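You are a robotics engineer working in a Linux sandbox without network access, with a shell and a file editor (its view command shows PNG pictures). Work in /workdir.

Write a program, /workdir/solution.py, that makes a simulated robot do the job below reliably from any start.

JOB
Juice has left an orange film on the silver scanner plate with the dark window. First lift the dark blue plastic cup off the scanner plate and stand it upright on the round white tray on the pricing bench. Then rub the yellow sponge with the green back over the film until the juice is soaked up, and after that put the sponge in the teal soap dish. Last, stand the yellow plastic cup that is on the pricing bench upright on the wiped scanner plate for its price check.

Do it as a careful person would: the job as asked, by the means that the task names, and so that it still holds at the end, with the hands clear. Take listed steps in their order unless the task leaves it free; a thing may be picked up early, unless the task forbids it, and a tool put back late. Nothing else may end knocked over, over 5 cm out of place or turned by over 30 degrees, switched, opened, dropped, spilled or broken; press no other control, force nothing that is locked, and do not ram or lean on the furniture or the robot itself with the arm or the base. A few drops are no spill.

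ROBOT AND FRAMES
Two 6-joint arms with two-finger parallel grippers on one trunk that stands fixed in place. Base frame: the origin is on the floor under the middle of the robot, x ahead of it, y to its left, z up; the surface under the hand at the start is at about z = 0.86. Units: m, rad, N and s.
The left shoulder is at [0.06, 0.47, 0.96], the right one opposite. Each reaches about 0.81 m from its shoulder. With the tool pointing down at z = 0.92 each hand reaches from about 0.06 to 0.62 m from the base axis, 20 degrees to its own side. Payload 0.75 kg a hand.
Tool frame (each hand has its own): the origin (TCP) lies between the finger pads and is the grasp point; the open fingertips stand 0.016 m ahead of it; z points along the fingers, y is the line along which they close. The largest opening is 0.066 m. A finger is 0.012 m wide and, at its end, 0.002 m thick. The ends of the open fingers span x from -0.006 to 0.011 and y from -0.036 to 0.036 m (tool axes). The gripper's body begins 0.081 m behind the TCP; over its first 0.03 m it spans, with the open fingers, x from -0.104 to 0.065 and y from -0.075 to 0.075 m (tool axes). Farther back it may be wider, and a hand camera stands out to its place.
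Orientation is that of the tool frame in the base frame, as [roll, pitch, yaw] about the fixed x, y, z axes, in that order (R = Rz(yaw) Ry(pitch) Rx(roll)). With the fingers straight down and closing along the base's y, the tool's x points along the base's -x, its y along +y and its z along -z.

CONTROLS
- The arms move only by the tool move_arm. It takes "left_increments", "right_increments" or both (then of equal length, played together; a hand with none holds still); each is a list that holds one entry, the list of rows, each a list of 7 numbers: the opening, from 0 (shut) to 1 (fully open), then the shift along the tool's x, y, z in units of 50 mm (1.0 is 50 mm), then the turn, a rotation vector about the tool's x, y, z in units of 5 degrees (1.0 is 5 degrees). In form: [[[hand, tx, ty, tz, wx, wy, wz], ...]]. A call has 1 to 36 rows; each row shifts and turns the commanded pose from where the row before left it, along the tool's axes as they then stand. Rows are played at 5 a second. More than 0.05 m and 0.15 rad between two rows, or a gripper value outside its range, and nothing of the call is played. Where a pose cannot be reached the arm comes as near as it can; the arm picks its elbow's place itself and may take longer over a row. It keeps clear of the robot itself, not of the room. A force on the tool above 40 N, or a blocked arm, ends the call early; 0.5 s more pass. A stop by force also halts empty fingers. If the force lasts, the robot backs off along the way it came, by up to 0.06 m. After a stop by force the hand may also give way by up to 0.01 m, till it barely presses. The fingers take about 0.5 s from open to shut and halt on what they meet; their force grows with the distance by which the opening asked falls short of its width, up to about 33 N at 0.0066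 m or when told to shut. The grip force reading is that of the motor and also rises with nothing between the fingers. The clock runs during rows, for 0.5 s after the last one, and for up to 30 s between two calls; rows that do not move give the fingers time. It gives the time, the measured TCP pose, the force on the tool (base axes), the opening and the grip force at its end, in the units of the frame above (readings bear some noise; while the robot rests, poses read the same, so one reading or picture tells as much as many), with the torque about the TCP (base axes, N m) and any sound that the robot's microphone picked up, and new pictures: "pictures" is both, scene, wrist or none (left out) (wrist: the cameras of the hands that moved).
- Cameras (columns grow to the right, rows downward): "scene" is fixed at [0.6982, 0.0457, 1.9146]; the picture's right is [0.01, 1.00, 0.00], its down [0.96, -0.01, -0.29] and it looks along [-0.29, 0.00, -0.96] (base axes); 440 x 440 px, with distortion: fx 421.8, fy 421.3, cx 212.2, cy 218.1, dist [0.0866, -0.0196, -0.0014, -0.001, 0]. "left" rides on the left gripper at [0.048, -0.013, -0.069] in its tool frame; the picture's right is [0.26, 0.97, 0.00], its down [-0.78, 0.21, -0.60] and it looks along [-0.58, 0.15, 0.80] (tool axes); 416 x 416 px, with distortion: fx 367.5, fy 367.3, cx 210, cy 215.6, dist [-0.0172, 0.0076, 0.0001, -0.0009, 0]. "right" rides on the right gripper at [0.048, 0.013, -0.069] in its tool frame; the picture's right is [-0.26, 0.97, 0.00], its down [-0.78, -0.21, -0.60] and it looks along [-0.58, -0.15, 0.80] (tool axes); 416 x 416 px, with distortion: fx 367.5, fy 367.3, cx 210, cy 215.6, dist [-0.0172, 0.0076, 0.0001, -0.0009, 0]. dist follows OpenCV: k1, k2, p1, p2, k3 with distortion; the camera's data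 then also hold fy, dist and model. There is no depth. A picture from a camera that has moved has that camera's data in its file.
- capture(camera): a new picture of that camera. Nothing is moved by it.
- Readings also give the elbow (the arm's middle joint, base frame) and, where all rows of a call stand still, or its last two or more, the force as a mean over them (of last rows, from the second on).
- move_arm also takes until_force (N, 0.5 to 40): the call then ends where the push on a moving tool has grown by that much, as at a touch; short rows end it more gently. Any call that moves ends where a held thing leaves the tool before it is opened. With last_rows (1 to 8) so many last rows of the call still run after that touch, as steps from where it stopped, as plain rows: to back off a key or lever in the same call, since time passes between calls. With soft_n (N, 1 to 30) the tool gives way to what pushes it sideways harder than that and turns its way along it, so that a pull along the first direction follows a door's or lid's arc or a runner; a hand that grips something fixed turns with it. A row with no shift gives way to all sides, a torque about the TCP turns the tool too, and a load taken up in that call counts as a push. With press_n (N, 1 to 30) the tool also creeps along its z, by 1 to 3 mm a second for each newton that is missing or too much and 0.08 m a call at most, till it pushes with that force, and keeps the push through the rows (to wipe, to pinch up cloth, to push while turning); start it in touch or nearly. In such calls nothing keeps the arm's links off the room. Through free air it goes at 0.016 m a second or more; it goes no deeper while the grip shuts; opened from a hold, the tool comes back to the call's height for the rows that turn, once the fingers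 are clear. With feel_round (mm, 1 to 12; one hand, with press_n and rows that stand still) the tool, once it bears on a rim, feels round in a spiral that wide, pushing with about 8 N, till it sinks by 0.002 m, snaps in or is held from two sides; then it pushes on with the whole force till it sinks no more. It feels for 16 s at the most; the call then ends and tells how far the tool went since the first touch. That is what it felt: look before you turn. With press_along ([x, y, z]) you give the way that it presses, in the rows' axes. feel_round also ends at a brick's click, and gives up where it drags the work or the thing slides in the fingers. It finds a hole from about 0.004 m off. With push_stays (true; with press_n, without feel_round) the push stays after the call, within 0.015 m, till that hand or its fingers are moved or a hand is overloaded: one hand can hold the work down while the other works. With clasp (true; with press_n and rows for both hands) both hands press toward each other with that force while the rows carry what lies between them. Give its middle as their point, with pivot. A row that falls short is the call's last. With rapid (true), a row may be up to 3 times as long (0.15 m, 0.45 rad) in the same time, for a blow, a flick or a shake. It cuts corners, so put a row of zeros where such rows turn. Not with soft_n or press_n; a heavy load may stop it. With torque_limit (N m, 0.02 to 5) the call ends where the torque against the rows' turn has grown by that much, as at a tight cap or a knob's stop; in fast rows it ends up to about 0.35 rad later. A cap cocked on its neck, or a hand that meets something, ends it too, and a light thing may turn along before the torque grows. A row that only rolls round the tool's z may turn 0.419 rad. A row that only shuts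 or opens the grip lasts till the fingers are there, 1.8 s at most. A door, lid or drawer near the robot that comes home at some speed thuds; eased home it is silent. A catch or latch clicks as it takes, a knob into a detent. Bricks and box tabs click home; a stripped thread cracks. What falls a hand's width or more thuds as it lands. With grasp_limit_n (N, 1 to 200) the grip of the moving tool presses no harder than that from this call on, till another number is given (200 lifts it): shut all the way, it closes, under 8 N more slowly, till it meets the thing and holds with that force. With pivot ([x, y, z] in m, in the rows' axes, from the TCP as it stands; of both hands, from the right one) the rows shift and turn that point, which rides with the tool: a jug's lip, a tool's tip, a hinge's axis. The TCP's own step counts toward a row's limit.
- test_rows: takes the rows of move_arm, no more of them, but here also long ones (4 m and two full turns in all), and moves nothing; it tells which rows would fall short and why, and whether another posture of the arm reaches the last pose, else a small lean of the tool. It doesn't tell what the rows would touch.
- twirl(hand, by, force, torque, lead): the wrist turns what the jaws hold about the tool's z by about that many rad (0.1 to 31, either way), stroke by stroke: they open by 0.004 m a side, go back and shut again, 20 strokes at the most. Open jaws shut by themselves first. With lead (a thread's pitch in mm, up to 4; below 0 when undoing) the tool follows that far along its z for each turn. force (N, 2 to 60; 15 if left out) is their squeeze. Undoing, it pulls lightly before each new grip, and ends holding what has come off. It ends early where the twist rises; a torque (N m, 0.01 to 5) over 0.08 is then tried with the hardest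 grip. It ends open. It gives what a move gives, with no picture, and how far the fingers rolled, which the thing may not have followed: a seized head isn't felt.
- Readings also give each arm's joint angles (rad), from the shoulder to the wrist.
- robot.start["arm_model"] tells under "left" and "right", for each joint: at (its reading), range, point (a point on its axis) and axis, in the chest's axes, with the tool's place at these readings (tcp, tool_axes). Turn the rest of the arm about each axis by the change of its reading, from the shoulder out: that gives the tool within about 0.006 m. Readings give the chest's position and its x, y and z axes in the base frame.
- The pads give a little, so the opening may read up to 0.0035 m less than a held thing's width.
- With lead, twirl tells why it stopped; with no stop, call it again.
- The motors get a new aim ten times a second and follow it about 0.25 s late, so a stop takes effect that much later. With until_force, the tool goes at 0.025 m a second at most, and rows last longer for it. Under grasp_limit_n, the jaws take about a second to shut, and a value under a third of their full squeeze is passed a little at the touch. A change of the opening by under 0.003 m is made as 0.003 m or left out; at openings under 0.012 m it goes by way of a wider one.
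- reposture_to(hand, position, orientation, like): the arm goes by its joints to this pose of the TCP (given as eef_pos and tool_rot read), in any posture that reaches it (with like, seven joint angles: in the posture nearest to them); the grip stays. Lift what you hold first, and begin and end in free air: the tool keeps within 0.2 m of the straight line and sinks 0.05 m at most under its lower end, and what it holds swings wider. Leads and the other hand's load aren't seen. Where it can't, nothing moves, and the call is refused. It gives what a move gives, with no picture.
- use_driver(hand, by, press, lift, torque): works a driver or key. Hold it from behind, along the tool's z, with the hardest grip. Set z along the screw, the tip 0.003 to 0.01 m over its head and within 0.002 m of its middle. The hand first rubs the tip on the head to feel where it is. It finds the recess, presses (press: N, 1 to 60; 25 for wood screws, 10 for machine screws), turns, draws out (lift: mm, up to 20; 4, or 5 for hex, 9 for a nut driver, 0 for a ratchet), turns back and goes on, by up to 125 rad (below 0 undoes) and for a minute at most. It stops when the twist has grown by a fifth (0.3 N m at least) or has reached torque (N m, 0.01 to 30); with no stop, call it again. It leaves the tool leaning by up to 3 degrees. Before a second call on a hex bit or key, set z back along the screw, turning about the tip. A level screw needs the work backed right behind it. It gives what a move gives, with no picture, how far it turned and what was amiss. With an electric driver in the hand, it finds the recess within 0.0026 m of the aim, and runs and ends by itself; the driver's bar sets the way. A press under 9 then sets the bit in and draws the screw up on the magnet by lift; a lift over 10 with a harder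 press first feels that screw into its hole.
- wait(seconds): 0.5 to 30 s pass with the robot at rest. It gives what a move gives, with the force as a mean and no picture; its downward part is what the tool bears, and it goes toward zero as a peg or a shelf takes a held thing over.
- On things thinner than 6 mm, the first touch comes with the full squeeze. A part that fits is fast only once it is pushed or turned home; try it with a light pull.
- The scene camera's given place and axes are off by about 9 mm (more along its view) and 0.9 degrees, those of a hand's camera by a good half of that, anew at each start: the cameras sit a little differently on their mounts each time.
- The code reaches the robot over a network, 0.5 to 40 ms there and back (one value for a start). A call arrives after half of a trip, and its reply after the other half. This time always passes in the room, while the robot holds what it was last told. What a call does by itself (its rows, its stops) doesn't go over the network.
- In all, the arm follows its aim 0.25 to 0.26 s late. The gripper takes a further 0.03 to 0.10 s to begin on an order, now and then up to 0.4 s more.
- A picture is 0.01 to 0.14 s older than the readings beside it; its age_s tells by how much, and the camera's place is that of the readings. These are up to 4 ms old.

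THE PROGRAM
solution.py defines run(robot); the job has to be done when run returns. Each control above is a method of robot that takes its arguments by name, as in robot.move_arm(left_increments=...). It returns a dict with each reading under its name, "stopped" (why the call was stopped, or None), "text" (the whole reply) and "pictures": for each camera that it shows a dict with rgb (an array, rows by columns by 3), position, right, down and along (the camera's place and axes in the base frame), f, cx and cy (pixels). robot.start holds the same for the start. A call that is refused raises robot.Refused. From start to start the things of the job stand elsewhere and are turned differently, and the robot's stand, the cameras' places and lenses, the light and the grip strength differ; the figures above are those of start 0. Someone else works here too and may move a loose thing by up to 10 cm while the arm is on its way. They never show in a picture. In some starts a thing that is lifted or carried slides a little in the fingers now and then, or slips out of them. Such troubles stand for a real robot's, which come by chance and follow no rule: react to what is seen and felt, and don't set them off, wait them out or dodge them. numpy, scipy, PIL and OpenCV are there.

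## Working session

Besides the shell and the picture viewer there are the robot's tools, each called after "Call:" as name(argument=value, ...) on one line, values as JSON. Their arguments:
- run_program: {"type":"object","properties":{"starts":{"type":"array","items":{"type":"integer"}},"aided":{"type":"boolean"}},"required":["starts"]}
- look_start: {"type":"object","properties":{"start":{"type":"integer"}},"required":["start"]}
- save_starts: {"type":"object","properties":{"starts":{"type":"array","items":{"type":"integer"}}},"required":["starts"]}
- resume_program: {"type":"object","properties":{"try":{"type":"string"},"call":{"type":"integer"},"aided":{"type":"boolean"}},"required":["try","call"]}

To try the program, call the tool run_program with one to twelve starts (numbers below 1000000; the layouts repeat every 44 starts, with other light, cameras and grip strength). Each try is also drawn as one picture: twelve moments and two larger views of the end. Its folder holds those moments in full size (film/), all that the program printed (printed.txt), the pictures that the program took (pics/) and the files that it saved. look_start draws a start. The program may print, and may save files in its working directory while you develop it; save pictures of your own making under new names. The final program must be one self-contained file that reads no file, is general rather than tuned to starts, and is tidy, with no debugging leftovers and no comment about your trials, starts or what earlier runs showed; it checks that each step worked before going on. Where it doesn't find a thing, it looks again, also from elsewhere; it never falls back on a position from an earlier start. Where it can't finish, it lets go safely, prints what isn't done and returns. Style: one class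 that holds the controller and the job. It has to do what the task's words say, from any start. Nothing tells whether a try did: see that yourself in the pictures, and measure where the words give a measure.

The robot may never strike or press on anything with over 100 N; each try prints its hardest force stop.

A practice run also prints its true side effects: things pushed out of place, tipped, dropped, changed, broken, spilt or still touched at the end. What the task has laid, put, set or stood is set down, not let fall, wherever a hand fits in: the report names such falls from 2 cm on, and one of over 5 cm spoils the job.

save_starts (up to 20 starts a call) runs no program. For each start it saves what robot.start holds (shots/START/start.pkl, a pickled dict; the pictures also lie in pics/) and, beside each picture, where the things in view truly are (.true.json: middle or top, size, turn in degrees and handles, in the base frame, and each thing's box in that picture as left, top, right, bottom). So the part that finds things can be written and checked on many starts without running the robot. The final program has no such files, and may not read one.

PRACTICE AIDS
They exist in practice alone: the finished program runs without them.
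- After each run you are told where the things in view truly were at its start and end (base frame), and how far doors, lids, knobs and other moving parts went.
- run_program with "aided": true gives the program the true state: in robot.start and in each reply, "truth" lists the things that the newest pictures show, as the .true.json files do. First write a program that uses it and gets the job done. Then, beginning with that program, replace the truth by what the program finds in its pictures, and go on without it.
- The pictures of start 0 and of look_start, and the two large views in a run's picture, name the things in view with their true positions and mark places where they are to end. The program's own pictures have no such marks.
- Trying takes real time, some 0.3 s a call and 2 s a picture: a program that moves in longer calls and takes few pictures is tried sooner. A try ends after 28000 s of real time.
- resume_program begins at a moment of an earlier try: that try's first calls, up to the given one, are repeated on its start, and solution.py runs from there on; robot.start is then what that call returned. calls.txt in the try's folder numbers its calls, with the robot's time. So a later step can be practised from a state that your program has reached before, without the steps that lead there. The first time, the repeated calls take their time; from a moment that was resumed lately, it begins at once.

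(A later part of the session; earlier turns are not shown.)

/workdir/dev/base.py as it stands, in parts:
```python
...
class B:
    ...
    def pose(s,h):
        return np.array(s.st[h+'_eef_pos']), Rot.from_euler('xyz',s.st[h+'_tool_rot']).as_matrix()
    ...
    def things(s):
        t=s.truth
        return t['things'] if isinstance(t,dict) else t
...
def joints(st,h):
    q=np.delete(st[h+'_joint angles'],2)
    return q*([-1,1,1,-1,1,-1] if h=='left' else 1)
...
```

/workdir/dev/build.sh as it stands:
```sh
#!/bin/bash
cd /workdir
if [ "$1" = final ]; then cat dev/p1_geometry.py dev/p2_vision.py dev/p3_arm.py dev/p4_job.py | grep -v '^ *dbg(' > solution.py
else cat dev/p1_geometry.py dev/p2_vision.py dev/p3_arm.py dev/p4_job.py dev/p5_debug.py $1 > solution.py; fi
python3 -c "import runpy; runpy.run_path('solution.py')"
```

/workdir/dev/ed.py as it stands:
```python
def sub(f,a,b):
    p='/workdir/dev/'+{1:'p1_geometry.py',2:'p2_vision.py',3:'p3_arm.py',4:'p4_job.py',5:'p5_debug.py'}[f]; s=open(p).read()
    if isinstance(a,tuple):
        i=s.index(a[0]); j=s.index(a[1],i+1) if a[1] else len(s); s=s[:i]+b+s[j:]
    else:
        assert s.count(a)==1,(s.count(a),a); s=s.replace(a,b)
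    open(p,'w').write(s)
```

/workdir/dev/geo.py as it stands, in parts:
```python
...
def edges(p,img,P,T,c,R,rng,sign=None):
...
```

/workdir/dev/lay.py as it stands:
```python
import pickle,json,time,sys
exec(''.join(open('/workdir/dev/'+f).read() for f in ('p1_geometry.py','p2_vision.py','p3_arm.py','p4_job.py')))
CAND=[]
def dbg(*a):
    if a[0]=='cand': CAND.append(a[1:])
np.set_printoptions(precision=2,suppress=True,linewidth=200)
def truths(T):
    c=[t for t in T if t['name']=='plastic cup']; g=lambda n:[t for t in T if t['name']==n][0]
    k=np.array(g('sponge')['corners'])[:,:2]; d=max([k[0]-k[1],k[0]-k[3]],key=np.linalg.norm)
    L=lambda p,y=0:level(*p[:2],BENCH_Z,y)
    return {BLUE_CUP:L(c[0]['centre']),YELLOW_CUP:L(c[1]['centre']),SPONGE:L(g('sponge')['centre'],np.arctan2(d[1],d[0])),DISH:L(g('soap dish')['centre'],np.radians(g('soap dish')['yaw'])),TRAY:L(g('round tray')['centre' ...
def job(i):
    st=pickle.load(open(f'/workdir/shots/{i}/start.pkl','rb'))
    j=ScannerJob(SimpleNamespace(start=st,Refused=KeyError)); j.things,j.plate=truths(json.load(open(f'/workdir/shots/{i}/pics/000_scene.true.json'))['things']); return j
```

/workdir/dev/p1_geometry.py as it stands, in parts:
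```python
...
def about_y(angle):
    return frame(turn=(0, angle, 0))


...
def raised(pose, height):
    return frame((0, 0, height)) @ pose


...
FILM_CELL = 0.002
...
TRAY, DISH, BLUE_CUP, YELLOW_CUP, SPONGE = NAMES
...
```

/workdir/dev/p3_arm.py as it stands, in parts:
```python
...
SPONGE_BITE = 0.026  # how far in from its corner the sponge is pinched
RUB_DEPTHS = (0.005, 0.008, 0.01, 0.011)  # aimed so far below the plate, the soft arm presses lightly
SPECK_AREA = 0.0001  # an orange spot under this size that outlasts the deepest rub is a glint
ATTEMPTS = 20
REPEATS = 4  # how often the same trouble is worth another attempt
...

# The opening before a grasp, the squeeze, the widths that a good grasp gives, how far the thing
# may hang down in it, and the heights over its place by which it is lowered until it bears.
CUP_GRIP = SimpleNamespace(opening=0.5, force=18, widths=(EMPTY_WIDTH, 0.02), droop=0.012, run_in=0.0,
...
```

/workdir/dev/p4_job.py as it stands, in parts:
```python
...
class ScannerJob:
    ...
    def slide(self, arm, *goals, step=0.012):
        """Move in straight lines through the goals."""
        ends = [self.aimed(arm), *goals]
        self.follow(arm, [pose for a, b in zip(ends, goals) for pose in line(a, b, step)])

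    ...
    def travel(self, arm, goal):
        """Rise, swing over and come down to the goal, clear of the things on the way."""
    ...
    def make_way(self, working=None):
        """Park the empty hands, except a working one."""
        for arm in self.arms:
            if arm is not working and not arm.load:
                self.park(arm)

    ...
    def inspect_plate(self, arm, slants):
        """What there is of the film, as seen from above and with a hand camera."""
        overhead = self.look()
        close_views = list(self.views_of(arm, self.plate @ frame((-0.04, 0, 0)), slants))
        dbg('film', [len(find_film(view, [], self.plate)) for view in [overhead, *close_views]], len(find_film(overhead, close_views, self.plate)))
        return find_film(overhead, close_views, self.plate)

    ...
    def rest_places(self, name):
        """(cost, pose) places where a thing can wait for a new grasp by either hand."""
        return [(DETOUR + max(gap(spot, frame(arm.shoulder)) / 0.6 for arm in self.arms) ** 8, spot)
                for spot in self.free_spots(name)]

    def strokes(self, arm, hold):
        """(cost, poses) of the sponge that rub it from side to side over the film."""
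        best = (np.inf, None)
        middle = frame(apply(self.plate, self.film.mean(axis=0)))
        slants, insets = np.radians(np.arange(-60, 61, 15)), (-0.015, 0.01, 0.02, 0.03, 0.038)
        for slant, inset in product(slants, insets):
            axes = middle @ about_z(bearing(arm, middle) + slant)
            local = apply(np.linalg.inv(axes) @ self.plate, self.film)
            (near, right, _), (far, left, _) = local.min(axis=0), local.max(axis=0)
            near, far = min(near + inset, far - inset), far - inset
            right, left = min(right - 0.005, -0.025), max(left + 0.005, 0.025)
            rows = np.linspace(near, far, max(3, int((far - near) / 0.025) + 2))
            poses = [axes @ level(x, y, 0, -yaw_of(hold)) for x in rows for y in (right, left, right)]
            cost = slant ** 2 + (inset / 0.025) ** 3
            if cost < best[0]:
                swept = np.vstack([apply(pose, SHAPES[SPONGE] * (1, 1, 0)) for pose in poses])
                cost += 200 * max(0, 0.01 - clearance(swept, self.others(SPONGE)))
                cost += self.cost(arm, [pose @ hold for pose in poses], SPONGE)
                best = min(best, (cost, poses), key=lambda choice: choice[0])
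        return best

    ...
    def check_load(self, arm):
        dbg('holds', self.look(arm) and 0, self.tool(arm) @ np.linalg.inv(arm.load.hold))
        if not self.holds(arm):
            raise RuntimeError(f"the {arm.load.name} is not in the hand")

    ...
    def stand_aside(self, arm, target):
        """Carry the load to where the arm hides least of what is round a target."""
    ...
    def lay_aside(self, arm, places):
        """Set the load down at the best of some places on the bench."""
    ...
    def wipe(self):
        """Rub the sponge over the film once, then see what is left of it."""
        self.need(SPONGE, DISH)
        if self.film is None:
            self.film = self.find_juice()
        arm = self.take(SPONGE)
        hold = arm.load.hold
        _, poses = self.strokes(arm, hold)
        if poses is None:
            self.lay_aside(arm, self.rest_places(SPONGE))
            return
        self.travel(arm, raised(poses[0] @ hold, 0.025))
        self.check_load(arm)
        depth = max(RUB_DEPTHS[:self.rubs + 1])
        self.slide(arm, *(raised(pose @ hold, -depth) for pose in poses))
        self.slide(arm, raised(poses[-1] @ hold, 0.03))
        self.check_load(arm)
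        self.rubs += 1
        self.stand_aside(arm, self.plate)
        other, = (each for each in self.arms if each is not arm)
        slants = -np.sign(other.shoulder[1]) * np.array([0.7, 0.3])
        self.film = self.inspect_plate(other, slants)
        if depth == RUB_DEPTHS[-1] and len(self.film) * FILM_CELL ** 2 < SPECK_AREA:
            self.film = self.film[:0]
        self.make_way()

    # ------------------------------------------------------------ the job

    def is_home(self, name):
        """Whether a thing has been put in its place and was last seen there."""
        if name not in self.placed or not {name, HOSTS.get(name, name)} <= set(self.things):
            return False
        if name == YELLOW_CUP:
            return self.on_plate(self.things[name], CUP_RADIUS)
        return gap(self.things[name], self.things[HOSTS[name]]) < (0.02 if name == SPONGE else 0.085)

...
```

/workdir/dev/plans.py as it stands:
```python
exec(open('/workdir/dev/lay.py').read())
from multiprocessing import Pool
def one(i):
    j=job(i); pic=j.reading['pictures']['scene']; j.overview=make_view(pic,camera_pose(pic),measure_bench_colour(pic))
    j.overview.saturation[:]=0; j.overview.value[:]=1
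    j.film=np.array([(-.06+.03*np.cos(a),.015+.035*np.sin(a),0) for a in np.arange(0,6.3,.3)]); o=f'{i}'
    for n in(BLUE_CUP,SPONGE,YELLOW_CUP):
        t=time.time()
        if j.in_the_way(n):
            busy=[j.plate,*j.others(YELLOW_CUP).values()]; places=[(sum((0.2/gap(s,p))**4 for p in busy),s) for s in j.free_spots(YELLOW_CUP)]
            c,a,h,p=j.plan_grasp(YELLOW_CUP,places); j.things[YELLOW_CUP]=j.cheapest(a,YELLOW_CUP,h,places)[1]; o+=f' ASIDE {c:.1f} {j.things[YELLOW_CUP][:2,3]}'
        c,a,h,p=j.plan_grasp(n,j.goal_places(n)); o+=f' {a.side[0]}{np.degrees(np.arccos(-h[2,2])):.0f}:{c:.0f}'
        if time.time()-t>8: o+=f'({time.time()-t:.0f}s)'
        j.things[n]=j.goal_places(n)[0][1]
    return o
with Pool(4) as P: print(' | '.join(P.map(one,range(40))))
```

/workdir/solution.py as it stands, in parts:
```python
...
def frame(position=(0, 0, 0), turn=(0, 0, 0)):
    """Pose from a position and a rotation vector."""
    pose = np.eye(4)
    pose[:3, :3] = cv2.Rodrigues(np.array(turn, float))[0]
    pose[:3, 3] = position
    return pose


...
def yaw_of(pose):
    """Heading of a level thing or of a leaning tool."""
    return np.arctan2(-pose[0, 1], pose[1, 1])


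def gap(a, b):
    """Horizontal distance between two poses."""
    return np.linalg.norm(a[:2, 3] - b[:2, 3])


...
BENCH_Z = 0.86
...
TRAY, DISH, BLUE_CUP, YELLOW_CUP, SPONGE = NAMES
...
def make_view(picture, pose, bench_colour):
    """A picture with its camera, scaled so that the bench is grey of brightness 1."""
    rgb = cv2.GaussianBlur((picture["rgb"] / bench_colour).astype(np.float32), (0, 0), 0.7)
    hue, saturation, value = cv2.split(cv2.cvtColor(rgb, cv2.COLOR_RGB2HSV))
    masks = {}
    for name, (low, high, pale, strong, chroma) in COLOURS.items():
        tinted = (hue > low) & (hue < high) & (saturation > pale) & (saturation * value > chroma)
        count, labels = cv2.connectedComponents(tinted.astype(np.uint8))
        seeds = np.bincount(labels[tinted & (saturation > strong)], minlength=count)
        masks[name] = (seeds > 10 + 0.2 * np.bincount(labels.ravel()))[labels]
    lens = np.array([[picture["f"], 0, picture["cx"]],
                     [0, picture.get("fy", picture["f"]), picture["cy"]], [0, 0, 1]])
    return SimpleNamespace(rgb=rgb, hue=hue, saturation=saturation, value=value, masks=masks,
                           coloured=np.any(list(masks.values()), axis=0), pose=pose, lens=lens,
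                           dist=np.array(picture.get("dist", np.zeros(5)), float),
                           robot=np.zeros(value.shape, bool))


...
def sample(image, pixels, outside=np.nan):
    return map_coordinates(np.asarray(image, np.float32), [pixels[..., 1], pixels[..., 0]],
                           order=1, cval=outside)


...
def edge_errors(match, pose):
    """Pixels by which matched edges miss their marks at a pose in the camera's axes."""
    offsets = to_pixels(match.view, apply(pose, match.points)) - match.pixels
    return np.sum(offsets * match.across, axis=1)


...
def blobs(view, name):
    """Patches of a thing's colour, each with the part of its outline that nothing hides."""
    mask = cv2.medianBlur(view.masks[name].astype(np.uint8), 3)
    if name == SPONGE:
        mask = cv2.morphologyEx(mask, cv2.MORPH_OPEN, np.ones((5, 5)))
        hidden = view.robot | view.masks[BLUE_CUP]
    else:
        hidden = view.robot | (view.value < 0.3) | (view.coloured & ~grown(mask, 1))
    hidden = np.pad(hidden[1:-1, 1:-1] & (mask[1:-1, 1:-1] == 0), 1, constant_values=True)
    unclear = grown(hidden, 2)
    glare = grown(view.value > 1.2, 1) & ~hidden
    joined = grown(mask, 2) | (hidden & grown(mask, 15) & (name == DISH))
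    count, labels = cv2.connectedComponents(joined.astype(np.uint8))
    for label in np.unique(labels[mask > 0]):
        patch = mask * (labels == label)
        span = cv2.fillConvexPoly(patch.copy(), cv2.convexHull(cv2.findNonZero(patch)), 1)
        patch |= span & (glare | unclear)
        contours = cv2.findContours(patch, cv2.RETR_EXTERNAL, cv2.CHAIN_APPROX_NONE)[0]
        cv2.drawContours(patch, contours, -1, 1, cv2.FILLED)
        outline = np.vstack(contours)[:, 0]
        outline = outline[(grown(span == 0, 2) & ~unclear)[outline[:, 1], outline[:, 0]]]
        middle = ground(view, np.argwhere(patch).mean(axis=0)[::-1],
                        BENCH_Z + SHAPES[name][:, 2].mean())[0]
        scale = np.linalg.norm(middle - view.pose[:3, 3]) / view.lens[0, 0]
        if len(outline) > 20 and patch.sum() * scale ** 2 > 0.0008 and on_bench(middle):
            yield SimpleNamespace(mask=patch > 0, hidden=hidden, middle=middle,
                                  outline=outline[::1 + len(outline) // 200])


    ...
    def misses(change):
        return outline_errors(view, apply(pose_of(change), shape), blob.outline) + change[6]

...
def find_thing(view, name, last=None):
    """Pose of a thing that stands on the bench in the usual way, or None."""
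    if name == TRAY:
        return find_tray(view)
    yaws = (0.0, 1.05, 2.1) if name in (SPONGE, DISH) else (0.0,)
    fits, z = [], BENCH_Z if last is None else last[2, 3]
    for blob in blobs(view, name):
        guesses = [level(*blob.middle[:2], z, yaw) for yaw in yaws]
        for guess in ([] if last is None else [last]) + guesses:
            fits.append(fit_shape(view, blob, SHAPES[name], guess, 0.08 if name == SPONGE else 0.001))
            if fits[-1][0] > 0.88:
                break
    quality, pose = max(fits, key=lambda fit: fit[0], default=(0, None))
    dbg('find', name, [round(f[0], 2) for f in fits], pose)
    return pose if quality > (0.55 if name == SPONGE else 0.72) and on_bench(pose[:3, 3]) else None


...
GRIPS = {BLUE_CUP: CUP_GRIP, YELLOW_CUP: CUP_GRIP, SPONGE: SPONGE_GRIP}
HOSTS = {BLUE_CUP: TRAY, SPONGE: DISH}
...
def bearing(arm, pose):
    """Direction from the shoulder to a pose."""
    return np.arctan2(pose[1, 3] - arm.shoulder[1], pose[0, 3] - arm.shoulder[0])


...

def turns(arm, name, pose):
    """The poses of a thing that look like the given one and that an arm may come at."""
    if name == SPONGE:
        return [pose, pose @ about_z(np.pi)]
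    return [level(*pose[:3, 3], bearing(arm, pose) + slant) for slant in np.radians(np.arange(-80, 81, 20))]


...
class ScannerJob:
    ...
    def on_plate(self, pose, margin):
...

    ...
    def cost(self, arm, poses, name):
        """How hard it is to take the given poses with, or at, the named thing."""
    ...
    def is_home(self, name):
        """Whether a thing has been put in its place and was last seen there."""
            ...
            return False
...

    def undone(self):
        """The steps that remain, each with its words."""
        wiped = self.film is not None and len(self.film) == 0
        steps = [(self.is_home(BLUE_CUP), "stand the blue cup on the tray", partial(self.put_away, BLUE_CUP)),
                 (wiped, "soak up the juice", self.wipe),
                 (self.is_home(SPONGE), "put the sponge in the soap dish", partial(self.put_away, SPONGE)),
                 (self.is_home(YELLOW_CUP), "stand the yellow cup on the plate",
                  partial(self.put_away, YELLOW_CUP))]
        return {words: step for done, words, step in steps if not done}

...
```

```bash
cd /workdir; cat > /tmp/e.py <<'EOF'
exec(open('dev/ed.py').read())
sub(3,('RUB_DEPTHS =','ATTEMPTS ='),'''TRACE_AREA = 0.0001  # so little film does not hold up the job once all the rubs are spent
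''')
sub(3,'''
# The opening before a grasp''','''
# For each rub: how far below the plate the soft arm aims, so that it presses with a few newtons,
# and by what angle the far end of the sponge is tipped down.
RUBS = ((0.005, 0.0), (0.005, 0.12), (0.008, 0.06), (0.008, 0.18), (0.008, 0.0))

# The opening before a grasp''')
sub(4,('        hold = arm.load.hold\n        _, poses = self.strokes','\n    # ------------------------------------------------------------ the job'),'''        depth, tip = RUBS[self.rubs % len(RUBS)]
        self.rubs += 1
        hold = arm.load.hold @ about_y(tip)
        _, poses = self.strokes(arm, hold)
        if poses is None:
            self.lay_aside(arm, self.rest_places(SPONGE))
            return
        self.travel(arm, raised(poses[0] @ hold, 0.025))
        self.check_load(arm)
        self.slide(arm, *(raised(pose @ hold, -depth) for pose in poses))
        self.slide(arm, raised(poses[-1] @ hold, 0.03))
        self.check_load(arm)
        self.stand_aside(arm, self.plate)
        other, = (each for each in self.arms if each is not arm)
        self.film = self.inspect_plate(other, -np.sign(other.shoulder[1]) * np.array([0.7, 0.3]))
        if self.rubs >= len(RUBS) and 0 < len(self.film) * FILM_CELL ** 2 < TRACE_AREA:
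            print("Not done: a trace of orange does not come off the plate")
            self.film = self.film[:0]
        self.make_way()
''')
EOF
python3 /tmp/e.py && dev/build.sh
```

```text
(no output)
```

Call:
run_program(starts=[111], aided=true)

```text
start 111: the program ran to its end; ended at 386 s after 159 calls; force stops 0; side effects: none; picture: runs/027_start111/film.png
truly, at the start (base frame, m): plastic cup middle [0.56, -0.11, 0.912], turned -90.0 degrees; round tray middle [0.344, -0.429, 0.876], turned -97.0 degrees; sponge middle [0.402, -0.047, 0.876]; soap dish middle [0.324, 0.112, 0.872], turned -172.0 degrees; plastic cup middle [0.549, 0.236, 0.91], turned -59.0 degrees; scanner plate top [0.66, -0.05, 0.862], turned -90.0 degrees
truly, at the end (base frame, m): plastic cup middle [0.355, -0.428, 0.913], turned -121.0 degrees; round tray middle [0.344, -0.429, 0.876], turned -97.0 degrees; sponge middle [0.318, 0.102, 0.891]; soap dish middle [0.317, 0.103, 0.872], turned -173.0 degrees; plastic cup middle [0.622, -0.015, 0.912], turned -8.0 degrees; scanner plate top [0.66, -0.05, 0.862], turned -90.0 degrees; promotion sticker middle [0.538, -0.615, 0.861], turned -94.0 degrees; backing card middle [0.54, -0.58, 0.86], turned -94.0 degrees; promotion sticker middle [0.542, -0.545, 0.861], turned -94.0 degrees
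truly, parts that move: print key slides from 0 (shut) to 3 (open) mm: -0 at the start, -0 to -0 on the way, -0 at the end; printer lid turns from 0 (shut) to 95 (open) degrees: -0 at the start, -0 to -0 on the way, -0 at the end; clear key slides from 0 (shut) to 3 (open) mm: -0 at the start, -0 to -0 on the way, -0 at the end; price checker switch turns from -12 (shut) to 12 (open) degrees: 12 at the start, 12 to 12 on the way, 12 at the end; barcode scanner trigger turns from 0 (shut) to 12 (open) degrees: -0 at the start, -0 to -0 on the way, -0 at the end
```

```bash
cd /workdir; grep -E ' film |TROUBLE|DONE|TEXT|plan .*sponge' runs/027_start111/log.txt | cut -c1-140; grep -A7 'STEP soak' runs/027_start111/log.txt | tail -n +9 | cut -c1-130; cat runs/027_start111/printed.txt
```

```text
79 178s film [627 771 772] 791
      plan [2.02 sponge right 35 1.46 0.564]
      plan [2.02 sponge right 35 1.46 0.561]
114 282s film [0 0 0] 0
159 386s DONE 
```

```bash
cd /workdir; cat > /tmp/e.py <<'EOF'
exec(open('dev/ed.py').read())
sub(4,'''        slants, insets = np.radians(np.arange(-60, 61, 15)), (-0.015, 0.01, 0.02, 0.03, 0.038)
        for slant, inset in product(slants, insets):
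''','''        for slant, inset in product(np.radians(np.arange(-60, 61, 15)), INSETS):
''')
sub(4,'cost = slant ** 2 + (inset / 0.025) ** 3','cost = slant ** 2 + ((inset - INSETS[0]) / 0.018) ** 2')
sub(3,'''
# The opening before a grasp''','''
# How far the sponge's middle may stop short of the film's edge where the arm reaches no farther.
INSETS = (-0.01, 0.0, 0.01, 0.02, 0.03, 0.038)

# The opening before a grasp''')
EOF
python3 /tmp/e.py && printf '\nINSETS=(0.038,)\n' > dev/x10.py && dev/build.sh dev/x10.py; python3 dev/plans.py
```

```text
0 l45:3 l25:1 l40:2 | 1 r40:2 l40:3 l50:5 | 2 l45:2 l15:0 l35:1 | 3 l40:2 l15:0 l35:1 | 4 l50:4 l25:1 l45:3 | 5 l50:5 l20:1 l40:2 | 6 r30:1 r35:6 l60:10 | 7 r45:3 l35:2 l50:5 | 8 l55:8 l30:2 l40:2 | 9 l45:4 l25:1 l40:2 | 10 l50:4 l30:1 l50:4 | 11 l40:3 l30:4 l40:2 | 12 l40:2 l20:1 l40:2 | 13 l40:2 l25:1 l40:2 | 14 r45:3 l30:3 l50:5 | 15 l40:3 l20:0 l40:2 | 16 l40:2 l20:1 l40:2 | 17 l40:2 l20:0 l40:2 | 18 l35:2 l20:0 l40:2 | 19 r55:5 l25:1 l45:3 | 20 l40:2 l30:3 l45:3 | 21 l35:2 l20:1 l40:2 | 22 l40:2 l25:1 l45:3 | 23 r25:0 r40:2 l60:10 | 24 l50:6 l20:0 l40:2 | 25 l35:2 l20:1 l40:2 | 26 r60:6 l25:1 l45:3 | 27 r40:2 l30:3 l50:5 | 28 l60:8 l20:1 l40:2 | 29 l55:7 l20:1 l40:2 | 30 l50:5 l20:1 l40:2 | 31 r45:3 ASIDE 0.6 [0.3  0.52] l35:2 l50:4 | 32 r45:3 l30:3 l50:5 | 33 l35:2 l15:0 l35:1 | 34 l40:2 l20:0 l40:2 | 35 r45:3 l35:2 l50:5 | 36 l45:2 l15:0 l35:1 | 37 r45:3 l35:4 l50:4 | 38 l45:3 l25:1 l40:2 | 39 l55:6 l25:1 l40:2
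```

Call:
run_program(starts=[111,119,32], aided=true)

```text
start 111: the program ran to its end; ended at 511 s after 206 calls; force stops 0; side effects: none; picture: runs/028_start111/film.png
truly, at the start (base frame, m): plastic cup middle [0.56, -0.11, 0.912], turned -90.0 degrees; round tray middle [0.344, -0.429, 0.876], turned -97.0 degrees; sponge middle [0.402, -0.047, 0.876]; soap dish middle [0.324, 0.112, 0.872], turned -172.0 degrees; plastic cup middle [0.549, 0.236, 0.91], turned -59.0 degrees; scanner plate top [0.66, -0.05, 0.862], turned -90.0 degrees
truly, at the end (base frame, m): plastic cup middle [0.352, -0.427, 0.913], turned -121.0 degrees; round tray middle [0.344, -0.429, 0.876], turned -97.0 degrees; sponge middle [0.317, 0.098, 0.89]; soap dish middle [0.316, 0.099, 0.872], turned -170.0 degrees; plastic cup middle [0.621, -0.018, 0.912], turned -2.0 degrees; scanner plate top [0.66, -0.05, 0.862], turned -90.0 degrees; promotion sticker middle [0.538, -0.615, 0.861], turned -94.0 degrees; backing card middle [0.54, -0.58, 0.86], turned -94.0 degrees; promotion sticker middle [0.542, -0.545, 0.861], turned -94.0 degrees
truly, parts that move: print key slides from 0 (shut) to 3 (open) mm: -0 at the start, -0 to -0 on the way, -0 at the end; printer lid turns from 0 (shut) to 95 (open) degrees: -0 at the start, -0 to -0 on the way, -0 at the end; clear key slides from 0 (shut) to 3 (open) mm: -0 at the start, -0 to -0 on the way, -0 at the end; price checker switch turns from -12 (shut) to 12 (open) degrees: 12 at the start, 12 to 12 on the way, 12 at the end; barcode scanner trigger turns from 0 (shut) to 12 (open) degrees: -0 at the start, -0 to -0 on the way, -0 at the end

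start 119: the program ran to its end; ended at 471 s after 216 calls; force stops 0; side effects: none; picture: runs/028_start119/film.png
truly, at the start (base frame, m): plastic cup middle [0.568, -0.012, 0.912], turned 20.0 degrees; round tray middle [0.361, -0.206, 0.876], turned -9.0 degrees; sponge middle [0.462, 0.084, 0.876]; soap dish middle [0.424, 0.31, 0.872], turned -177.0 degrees; plastic cup middle [0.524, 0.184, 0.91], turned 162.0 degrees; scanner plate top [0.66, 0.05, 0.862], turned -90.0 degrees; tea towel middle [0.593, -0.8, 0.863], its own corners [[0.473, -0.963, 0.861], [0.478, -0.961, 0.863], [0.477, -0.954, 0.864], [0.478, -0.95, 0.866]], 27% lying open; backing card middle [0.54, -0.48, 0.86], turned -94.0 degrees; promotion sticker middle [0.542, -0.445, 0.861], turned -94.0 degrees; delivery docket middle [0.7, -0.48, 0.86], turned -86.0 degrees
truly, at the end (base frame, m): plastic cup middle [0.367, -0.206, 0.913], turned -6.0 degrees; round tray middle [0.361, -0.206, 0.876], turned -9.0 degrees; sponge middle [0.42, 0.314, 0.89]; soap dish middle [0.419, 0.314, 0.872], turned -178.0 degrees; plastic cup middle [0.647, 0.066, 0.912], turned -164.0 degrees; backing card middle [0.54, -0.48, 0.86], turned -94.0 degrees; tea towel middle [0.593, -0.8, 0.863], its own corners [[0.473, -0.963, 0.861], [0.478, -0.961, 0.863], [0.477, -0.954, 0.864], [0.478, -0.95, 0.866]], 27% lying open; promotion sticker middle [0.542, -0.445, 0.861], turned -94.0 degrees
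truly, parts that move: price checker switch turns from -12 (shut) to 12 (open) degrees: 12 at the start, 12 to 12 on the way, 12 at the end; print key slides from 0 (shut) to 3 (open) mm: -0 at the start, -0 to -0 on the way, -0 at the end; printer lid turns from 0 (shut) to 95 (open) degrees: -0 at the start, -0 to -0 on the way, -0 at the end; clear key slides from 0 (shut) to 3 (open) mm: -0 at the start, -0 to -0 on the way, -0 at the end; barcode scanner trigger turns from 0 (shut) to 12 (open) degrees: -0 at the start, -0 to -0 on the way, -0 at the end

start 32: the program ran to its end; ended at 444 s after 192 calls; force stops 0; side effects: none; picture: runs/028_start32/film.png
truly, at the start (base frame, m): plastic cup middle [0.57, -0.014, 0.912], turned 27.0 degrees; round tray middle [0.37, -0.311, 0.876], turned -178.0 degrees; sponge middle [0.294, -0.083, 0.876]; soap dish middle [0.329, 0.161, 0.872], turned -43.0 degrees; plastic cup middle [0.517, 0.273, 0.91], turned -151.0 degrees; scanner plate top [0.66, 0.05, 0.862], turned -90.0 degrees; tea towel middle [0.593, -0.8, 0.863], its own corners [[0.473, -0.963, 0.861], [0.478, -0.961, 0.863], [0.477, -0.954, 0.864], [0.478, -0.95, 0.866]], 27% lying open; promotion sticker middle [0.538, -0.515, 0.861], turned -94.0 degrees; backing card middle [0.54, -0.48, 0.86], turned -94.0 degrees; promotion sticker middle [0.542, -0.445, 0.861], turned -94.0 degrees
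truly, at the end (base frame, m): plastic cup middle [0.376, -0.301, 0.913], turned 38.0 degrees; round tray middle [0.371, -0.309, 0.876], turned -178.0 degrees; sponge middle [0.329, 0.161, 0.891]; soap dish middle [0.329, 0.161, 0.872], turned -44.0 degrees; plastic cup middle [0.641, 0.06, 0.912], turned -124.0 degrees; scanner plate top [0.66, 0.05, 0.862], turned -90.0 degrees; promotion sticker middle [0.538, -0.515, 0.861], turned -94.0 degrees; backing card middle [0.54, -0.48, 0.86], turned -94.0 degrees; tea towel middle [0.593, -0.8, 0.863], its own corners [[0.473, -0.963, 0.861], [0.478, -0.961, 0.863], [0.477, -0.954, 0.864], [0.478, -0.95, 0.866]], 27% lying open; promotion sticker middle [0.542, -0.445, 0.861], turned -94.0 degrees
truly, parts that move: price checker switch turns from -12 (shut) to 12 (open) degrees: 12 at the start, 12 to 12 on the way, 12 at the end; print key slides from 0 (shut) to 3 (open) mm: -0 at the start, -0 to -0 on the way, -0 at the end; printer lid turns from 0 (shut) to 95 (open) degrees: -0 at the start, -0 to -0 on the way, -0 at the end; clear key slides from 0 (shut) to 3 (open) mm: -0 at the start, -0 to -0 on the way, -0 at the end; barcode scanner trigger turns from 0 (shut) to 12 (open) degrees: -0 at the start, -0 to -0 on the way, -0 at the end
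```

```bash
cd /workdir; for d in runs/028_start*; do echo == $d; grep -E ' film |TROUBLE|DONE|TEXT|plan .*sponge' $d/log.txt | cut -c1-140; grep -A6 'STEP soak' $d/log.txt | tail -n +8 | grep -E 'follow|view' | cut -c1-130; cat $d/printed.txt; done; dev/build.sh
```

```text
== runs/028_start111
78 177s film [617 783 789] 822
      plan [1.06 sponge right 30 1.02 0.0392]
      plan [1.06 sponge right 30 1.02 0.0379]
111 276s film [141 178 169] 189
      plan [0.823 sponge right 30 0.788 0.0353]
      plan [0.822 sponge right 30 0.788 0.0343]
158 404s film [0 0 0] 0
206 511s DONE 
114 294s follow r 32 (270 -56 922 y45) e[2.5 -0.5 -2.2] r0.3 F[-4 -13 -1] w25.4/5
115 294s view #35 right sp(302 -42 914 top931 y-3)
116 296s follow r 5 (267 -56 891 y45) e[0.4 1.6 -2.3] r0.3 F[2 2 8] w25.4/6
117 296s view #36 right sp(299 -42 882 top900 y-3)
127 329s follow l 47 (223 179 1048 y-54) e[-1.4 0.1 -1.5] r0.3 F[-6 12 -8] w65.9/0
129 330s view #39 left 
== runs/028_start119
77 172s film [807 902 896] 918
      plan [0.464 sponge left 25 0.385 0.079]
      plan [0.464 sponge left 25 0.385 0.0793]
133 275s film [13 17 19] 25
      plan [0.527 sponge left 25 0.452 0.0754]
      plan [0.529 sponge left 25 0.452 0.0774]
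174 382s film [0 0 0] 0
216 471s DONE 
136 292s follow l 24 (271 18 920 y-45) e[0.5 2.5 -3.5] r0.2 F[-5 15 -1] w26.2/6
137 292s view #43 left sp(306 3 915 top932 y1)
138 294s follow l 5 (268 17 889 y-45) e[-0.6 0.4 -3.8] r0.4 F[2 -3 6] w26.2/5
139 294s view #44 left sp(305 2 884 top901 y1)
148 324s follow l 31 (302 327 1048 y-24) e[-1.1 -0.1 -2.4] r0.5 F[-7 5 -5] w66.1/0
150 325s view #47 left 
== runs/028_start32
76 175s film [230 787 780] 825
      plan [0.68 sponge left 25 0.385 0.295]
      plan [0.678 sponge left 25 0.385 0.294]
104 239s film [0 28 27] 34
      plan [0.669 sponge left 25 0.388 0.282]
      plan [0.667 sponge left 25 0.388 0.28]
149 356s film [0 0 0] 0
192 444s DONE 
108 263s follow l 58 (430 64 919 y45) e[0.9 -0.6 -4.6] r0.3 F[-18 27 -4] w26.6/5
109 263s view #35 left sp(459 83 909 top927 y-1)
110 265s follow l 5 (428 62 890 y45) e[-1.6 -0.7 -3.0] r0.2 F[4 -5 6] w26.6/5
111 265s view #36 left sp(457 81 879 top897 y-2)
122 302s follow l 42 (232 226 1047 y-49) e[-0.6 0.5 -2.6] r0.4 F[-8 11 -8] w65.7/0
124 303s view #39 left 
```

```bash
cd /workdir; mkdir -p dev/v4 && cp dev/p[1-5]_*.py dev/v4/; dev/build.sh final; wc solution.py; grep -nE 'dbg|truth|open\(|pickle|print\(' solution.py; python3 -m pyflakes solution.py 2>&1 | head; awk 'length>100{print FILENAME": "FNR": "length": "$0}' solution.py; python3 - <<'EOF'
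import ast,collections,re
src=open('/workdir/solution.py').read(); t=ast.parse(src)
loads=collections.Counter(n.id for n in ast.walk(t) if isinstance(n,ast.Name) and isinstance(n.ctx,ast.Load))
attrs=collections.Counter(n.attr for n in ast.walk(t) if isinstance(n,ast.Attribute) and isinstance(n.ctx,ast.Load))
for n in ast.walk(t):
    if isinstance(n,ast.FunctionDef):
        if not loads[n.name] and not attrs[n.name]: print('unused def',n.name)
        L={m.id for m in ast.walk(n) if isinstance(m,ast.Name) and isinstance(m.ctx,ast.Load)}
        for m in ast.walk(n):
            v=m.id if isinstance(m,ast.Name) and isinstance(m.ctx,ast.Store) else m.arg if isinstance(m,ast.arg) else None
            if v and v not in L and v!='_': print('unused local',n.name,v)
    if isinstance(n,ast.Name) and isinstance(n.ctx,ast.Store) and not loads[n.id] and n.id!='_': print('unused name',n.id)
    if isinstance(n,ast.alias) and not loads[(n.asname or n.name)]: print('unused import',n.name)
    if isinstance(n,ast.Call) and getattr(n.func,'id','')=='SimpleNamespace':
        for k in n.keywords:
            if not attrs[k.arg]: print('unused field',k.arg)
import builtins
defined={n.id for n in ast.walk(t) if isinstance(n,ast.Name) and isinstance(n.ctx,ast.Store)}|{n.name for n in ast.walk(t) if isinstance(n,(ast.FunctionDef,ast.ClassDef))}|{n.arg for n in ast.walk(t) if isinstance(n,ast.arg)}|{(n.asname or n.name) for n in ast.walk(t) if isinstance(n,ast.alias)}|set(dir(builtins))
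print('undefined',set(loads)-defined)
EOF
```

```text
 1317  7328 62294 solution.py
1252:            print("Not done: a trace of orange does not come off the plate")
1313:        print(f"Not done: {'; '.join(self.undone())} ({reasons[-1]})")
python3.13: No module named pyflakes
solution.py: 428: 102:             fits.append(fit_shape(view, blob, SHAPES[name], guess, 0.08 if name == SPONGE else 0.001))
solution.py: 478: 102: CUP_GRIP = SimpleNamespace(opening=0.5, force=18, widths=(EMPTY_WIDTH, 0.02), droop=0.012, run_in=0.0,
solution.py: 516: 104:     elbow = waist @ about_y(joints[1] + arm.crook) @ frame((0, 0, upper), (0, joints[2] - arm.crook, 0))
solution.py: 660: 112:         return [(tilt, sponge_hold(tilt, side)) for tilt in np.radians(np.arange(0, 46, 5)) for side in (1, -1)]
solution.py: 661: 106:     return [(tilt, cup_hold(tilt, side)) for tilt in np.radians(np.arange(15, 66, 5)) for side in (1, -1)]
solution.py: 668: 108:     return [level(*pose[:3, 3], bearing(arm, pose) + slant) for slant in np.radians(np.arange(-80, 81, 20))]
solution.py: 884: 101:         """Fit the plate's pose, the cameras' mounts and the joints' offsets to all matched edges."""
solution.py: 894: 103:                 misses.append(2 * edge_errors(overhead, np.linalg.inv(self.scene_camera) @ self.plate))
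solution.py: 1041: 107:                     and clearance(round_it, self.others(name)) > 0.015 and not self.on_plate(spot, -0.06)):
solution.py: 1061: 102:             poses = [axes @ level(x, y, 0, -yaw_of(hold)) for x in rows for y in (right, left, right)]
solution.py: 1071: 102:         """(cost, arm, hold, the thing's pose) of the grasp that best gets it to one of the places."""
solution.py: 1145: 104:             choices.append((self.cost(arm, [pose], name) + 10 * sample(hidden, pixels, outside=0).mean()
solution.py: 1153: 101:         """Carry the load over its place, following a tray or dish that is moved; gives the place."""
solution.py: 1264: 101:         return gap(self.things[name], self.things[HOSTS[name]]) < (0.02 if name == SPONGE else 0.085)
solution.py: 1269: 110:         steps = [(self.is_home(BLUE_CUP), "stand the blue cup on the tray", partial(self.put_away, BLUE_CUP)),
solution.py: 1271: 107:                  (self.is_home(SPONGE), "put the sponge in the soap dish", partial(self.put_away, SPONGE)),
unused local blobs count
unused def __init__
unused local aimed self
unused local viewpoint self
unused field hue
undefined {'trouble'}
```

```bash
cd /workdir; cat > /tmp/e.py <<'EOF'
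exec(open('dev/ed.py').read())
sub(2,'    count, labels = cv2.connectedComponents(joined.astype(np.uint8))\n','    labels = cv2.connectedComponents(joined.astype(np.uint8))[1]\n')
sub(2,'rgb=rgb, hue=hue, saturation','rgb=rgb, saturation')
sub(2,'''    fits, z = [], BENCH_Z if last''','''    lean = 0.08 if name == SPONGE else 0.001
    fits, z = [], BENCH_Z if last''')
sub(2,'guess, 0.08 if name == SPONGE else 0.001))','guess, lean))')
sub(3,'''droop=0.012, run_in=0.0,
                           descent=''','''droop=0.012,
                           run_in=0.0, descent=''')
sub(3,'''    elbow = waist @ about_y(joints[1] + arm.crook) @ frame((0, 0, upper), (0, joints[2] - arm.crook, 0))
''','''    shoulder = waist @ about_y(joints[1] + arm.crook)
    elbow = shoulder @ frame((0, 0, upper), (0, joints[2] - arm.crook, 0))
''')
sub(3,('''    if name == SPONGE:
        return [(tilt, sponge_hold''','\n\ndef turns'),'''    hold, tilts = (sponge_hold, range(0, 46, 5)) if name == SPONGE else (cup_hold, range(15, 66, 5))
    return [(tilt, hold(tilt, side)) for tilt in np.radians(tilts) for side in (1, -1)]
''')
sub(3,'bearing(arm, pose) + slant) for slant in','bearing(arm, pose) + slant)\n            for slant in')
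sub(4,'''Fit the plate's pose, the cameras' mounts and the joints' offsets to all matched edges.''','''Fit the plate's pose, the cameras' mounts and the joints' offsets to the edges seen.''')
sub(4,'''                misses.append(2 * edge_errors(overhead, np.linalg.inv(self.scene_camera) @ self.plate))
''','''                to_camera = np.linalg.inv(self.scene_camera)
                misses.append(2 * edge_errors(overhead, to_camera @ self.plate))
''')
sub(4,'> 0.015 and not self.on_plate(spot, -0.06)):','> 0.015\n                    and not self.on_plate(spot, -0.06)):')
sub(4,'-yaw_of(hold)) for x in rows for y in (right, left, right)]','-yaw_of(hold))\n                     for x in rows for y in (right, left, right)]')
sub(4,'of the grasp that best gets it to one of the places.','of the grasp that best gets it to a place.')
sub(4,'''            choices.append((self.cost(arm, [pose], name) + 10 * sample(hidden, pixels, outside=0).mean()
                            + 5 * abs(pose[1, 3] - 0.6 * arm.shoulder[1]), pose))
''','''            cost = self.cost(arm, [pose], name) + 5 * abs(pose[1, 3] - 0.6 * arm.shoulder[1])
            choices.append((cost + 10 * sample(hidden, pixels, outside=0).mean(), pose))
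''')
sub(4,'Carry the load over its place, following a tray or dish that is moved; gives the place.','Carry the load over its place, following a moved tray or dish; gives the place.')
sub(4,'''        return gap(self.things[name], self.things[HOSTS[name]]) < (0.02 if name == SPONGE else 0.085)
''','''        play = 0.02 if name == SPONGE else 0.085
        return gap(self.things[name], self.things[HOSTS[name]]) < play
''')
sub(4,('        steps = [(self.is_home(BLUE_CUP)','        return {words: step'),'''        put = {name: (self.is_home(name), partial(self.put_away, name)) for name in GRIPS}
        steps = {"stand the blue cup on the tray": put[BLUE_CUP],
                 "soak up the juice": (wiped, self.wipe),
                 "put the sponge in the soap dish": put[SPONGE],
                 "stand the yellow cup on the plate": put[YELLOW_CUP]}
''')
sub(4,'for done, words, step in steps if not done}','for words, (done, step) in steps.items() if not done}')
EOF
python3 /tmp/e.py && dev/build.sh final && awk 'length>100' solution.py; grep -n '#' solution.py | grep -v -- '-----' | cut -c1-130; md5sum solution.py
```

```text
123:# Range of hue (degrees), pale and strong saturation and least chroma, once the bench is grey.
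127:# Corner points of the coloured part of each thing.
139:# Outline of one open fingertip as the hand's camera sees it, in tool axes.
143:MOUNT_SPREAD = np.array([0.005] * 3 + [0.007] * 3)  # how far a hand camera sits off its told pose
147:# Convex parts of the gripper in tool axes: its rail, its spine and one open finger.
155:# What has to be kept clear of: half length and half width of a core, its rim, its height.
397:    spread = np.array([0.04, 0.04, 0.002, lean, lean, 1.0, 0.6])  # shift, turn, blur of the edge
459:STRAIGHT_MARGIN = 0.015  # nearer to straight, the joints' friction reads as an overload
463:SPONGE_TIPS = 0.009  # height of the fingertips over the foot of a held sponge
464:SPONGE_BITE = 0.026  # how far in from its corner the sponge is pinched
465:TRACE_AREA = 0.0001  # so little film does not hold up the job once all the rubs are spent
467:REPEATS = 4  # how often the same trouble is worth another attempt
468:DETOUR = 12.0  # what it costs a plan to set a thing down and grasp it anew
470:# For each rub: how far below the plate the soft arm aims, so that it presses with a few newtons,
471:# and by what angle the far end of the sponge is tipped down.
474:# How far the sponge's middle may stop short of the film's edge where the arm reaches no farther.
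477:# The opening before a grasp, the squeeze, the widths that a good grasp gives, how far the thing
478:# may hang down in it, and the heights over its place by which it is lowered until it bears.
500:        offsets=np.zeros(6),  # true joint angles less their readings
501:        mount=None,  # the hand camera's pose in tool axes
936:            self.things[DISH] = last[DISH]  # the sponge covers it
703379392d88032c7ef1a368bf9c70e0  solution.py
```

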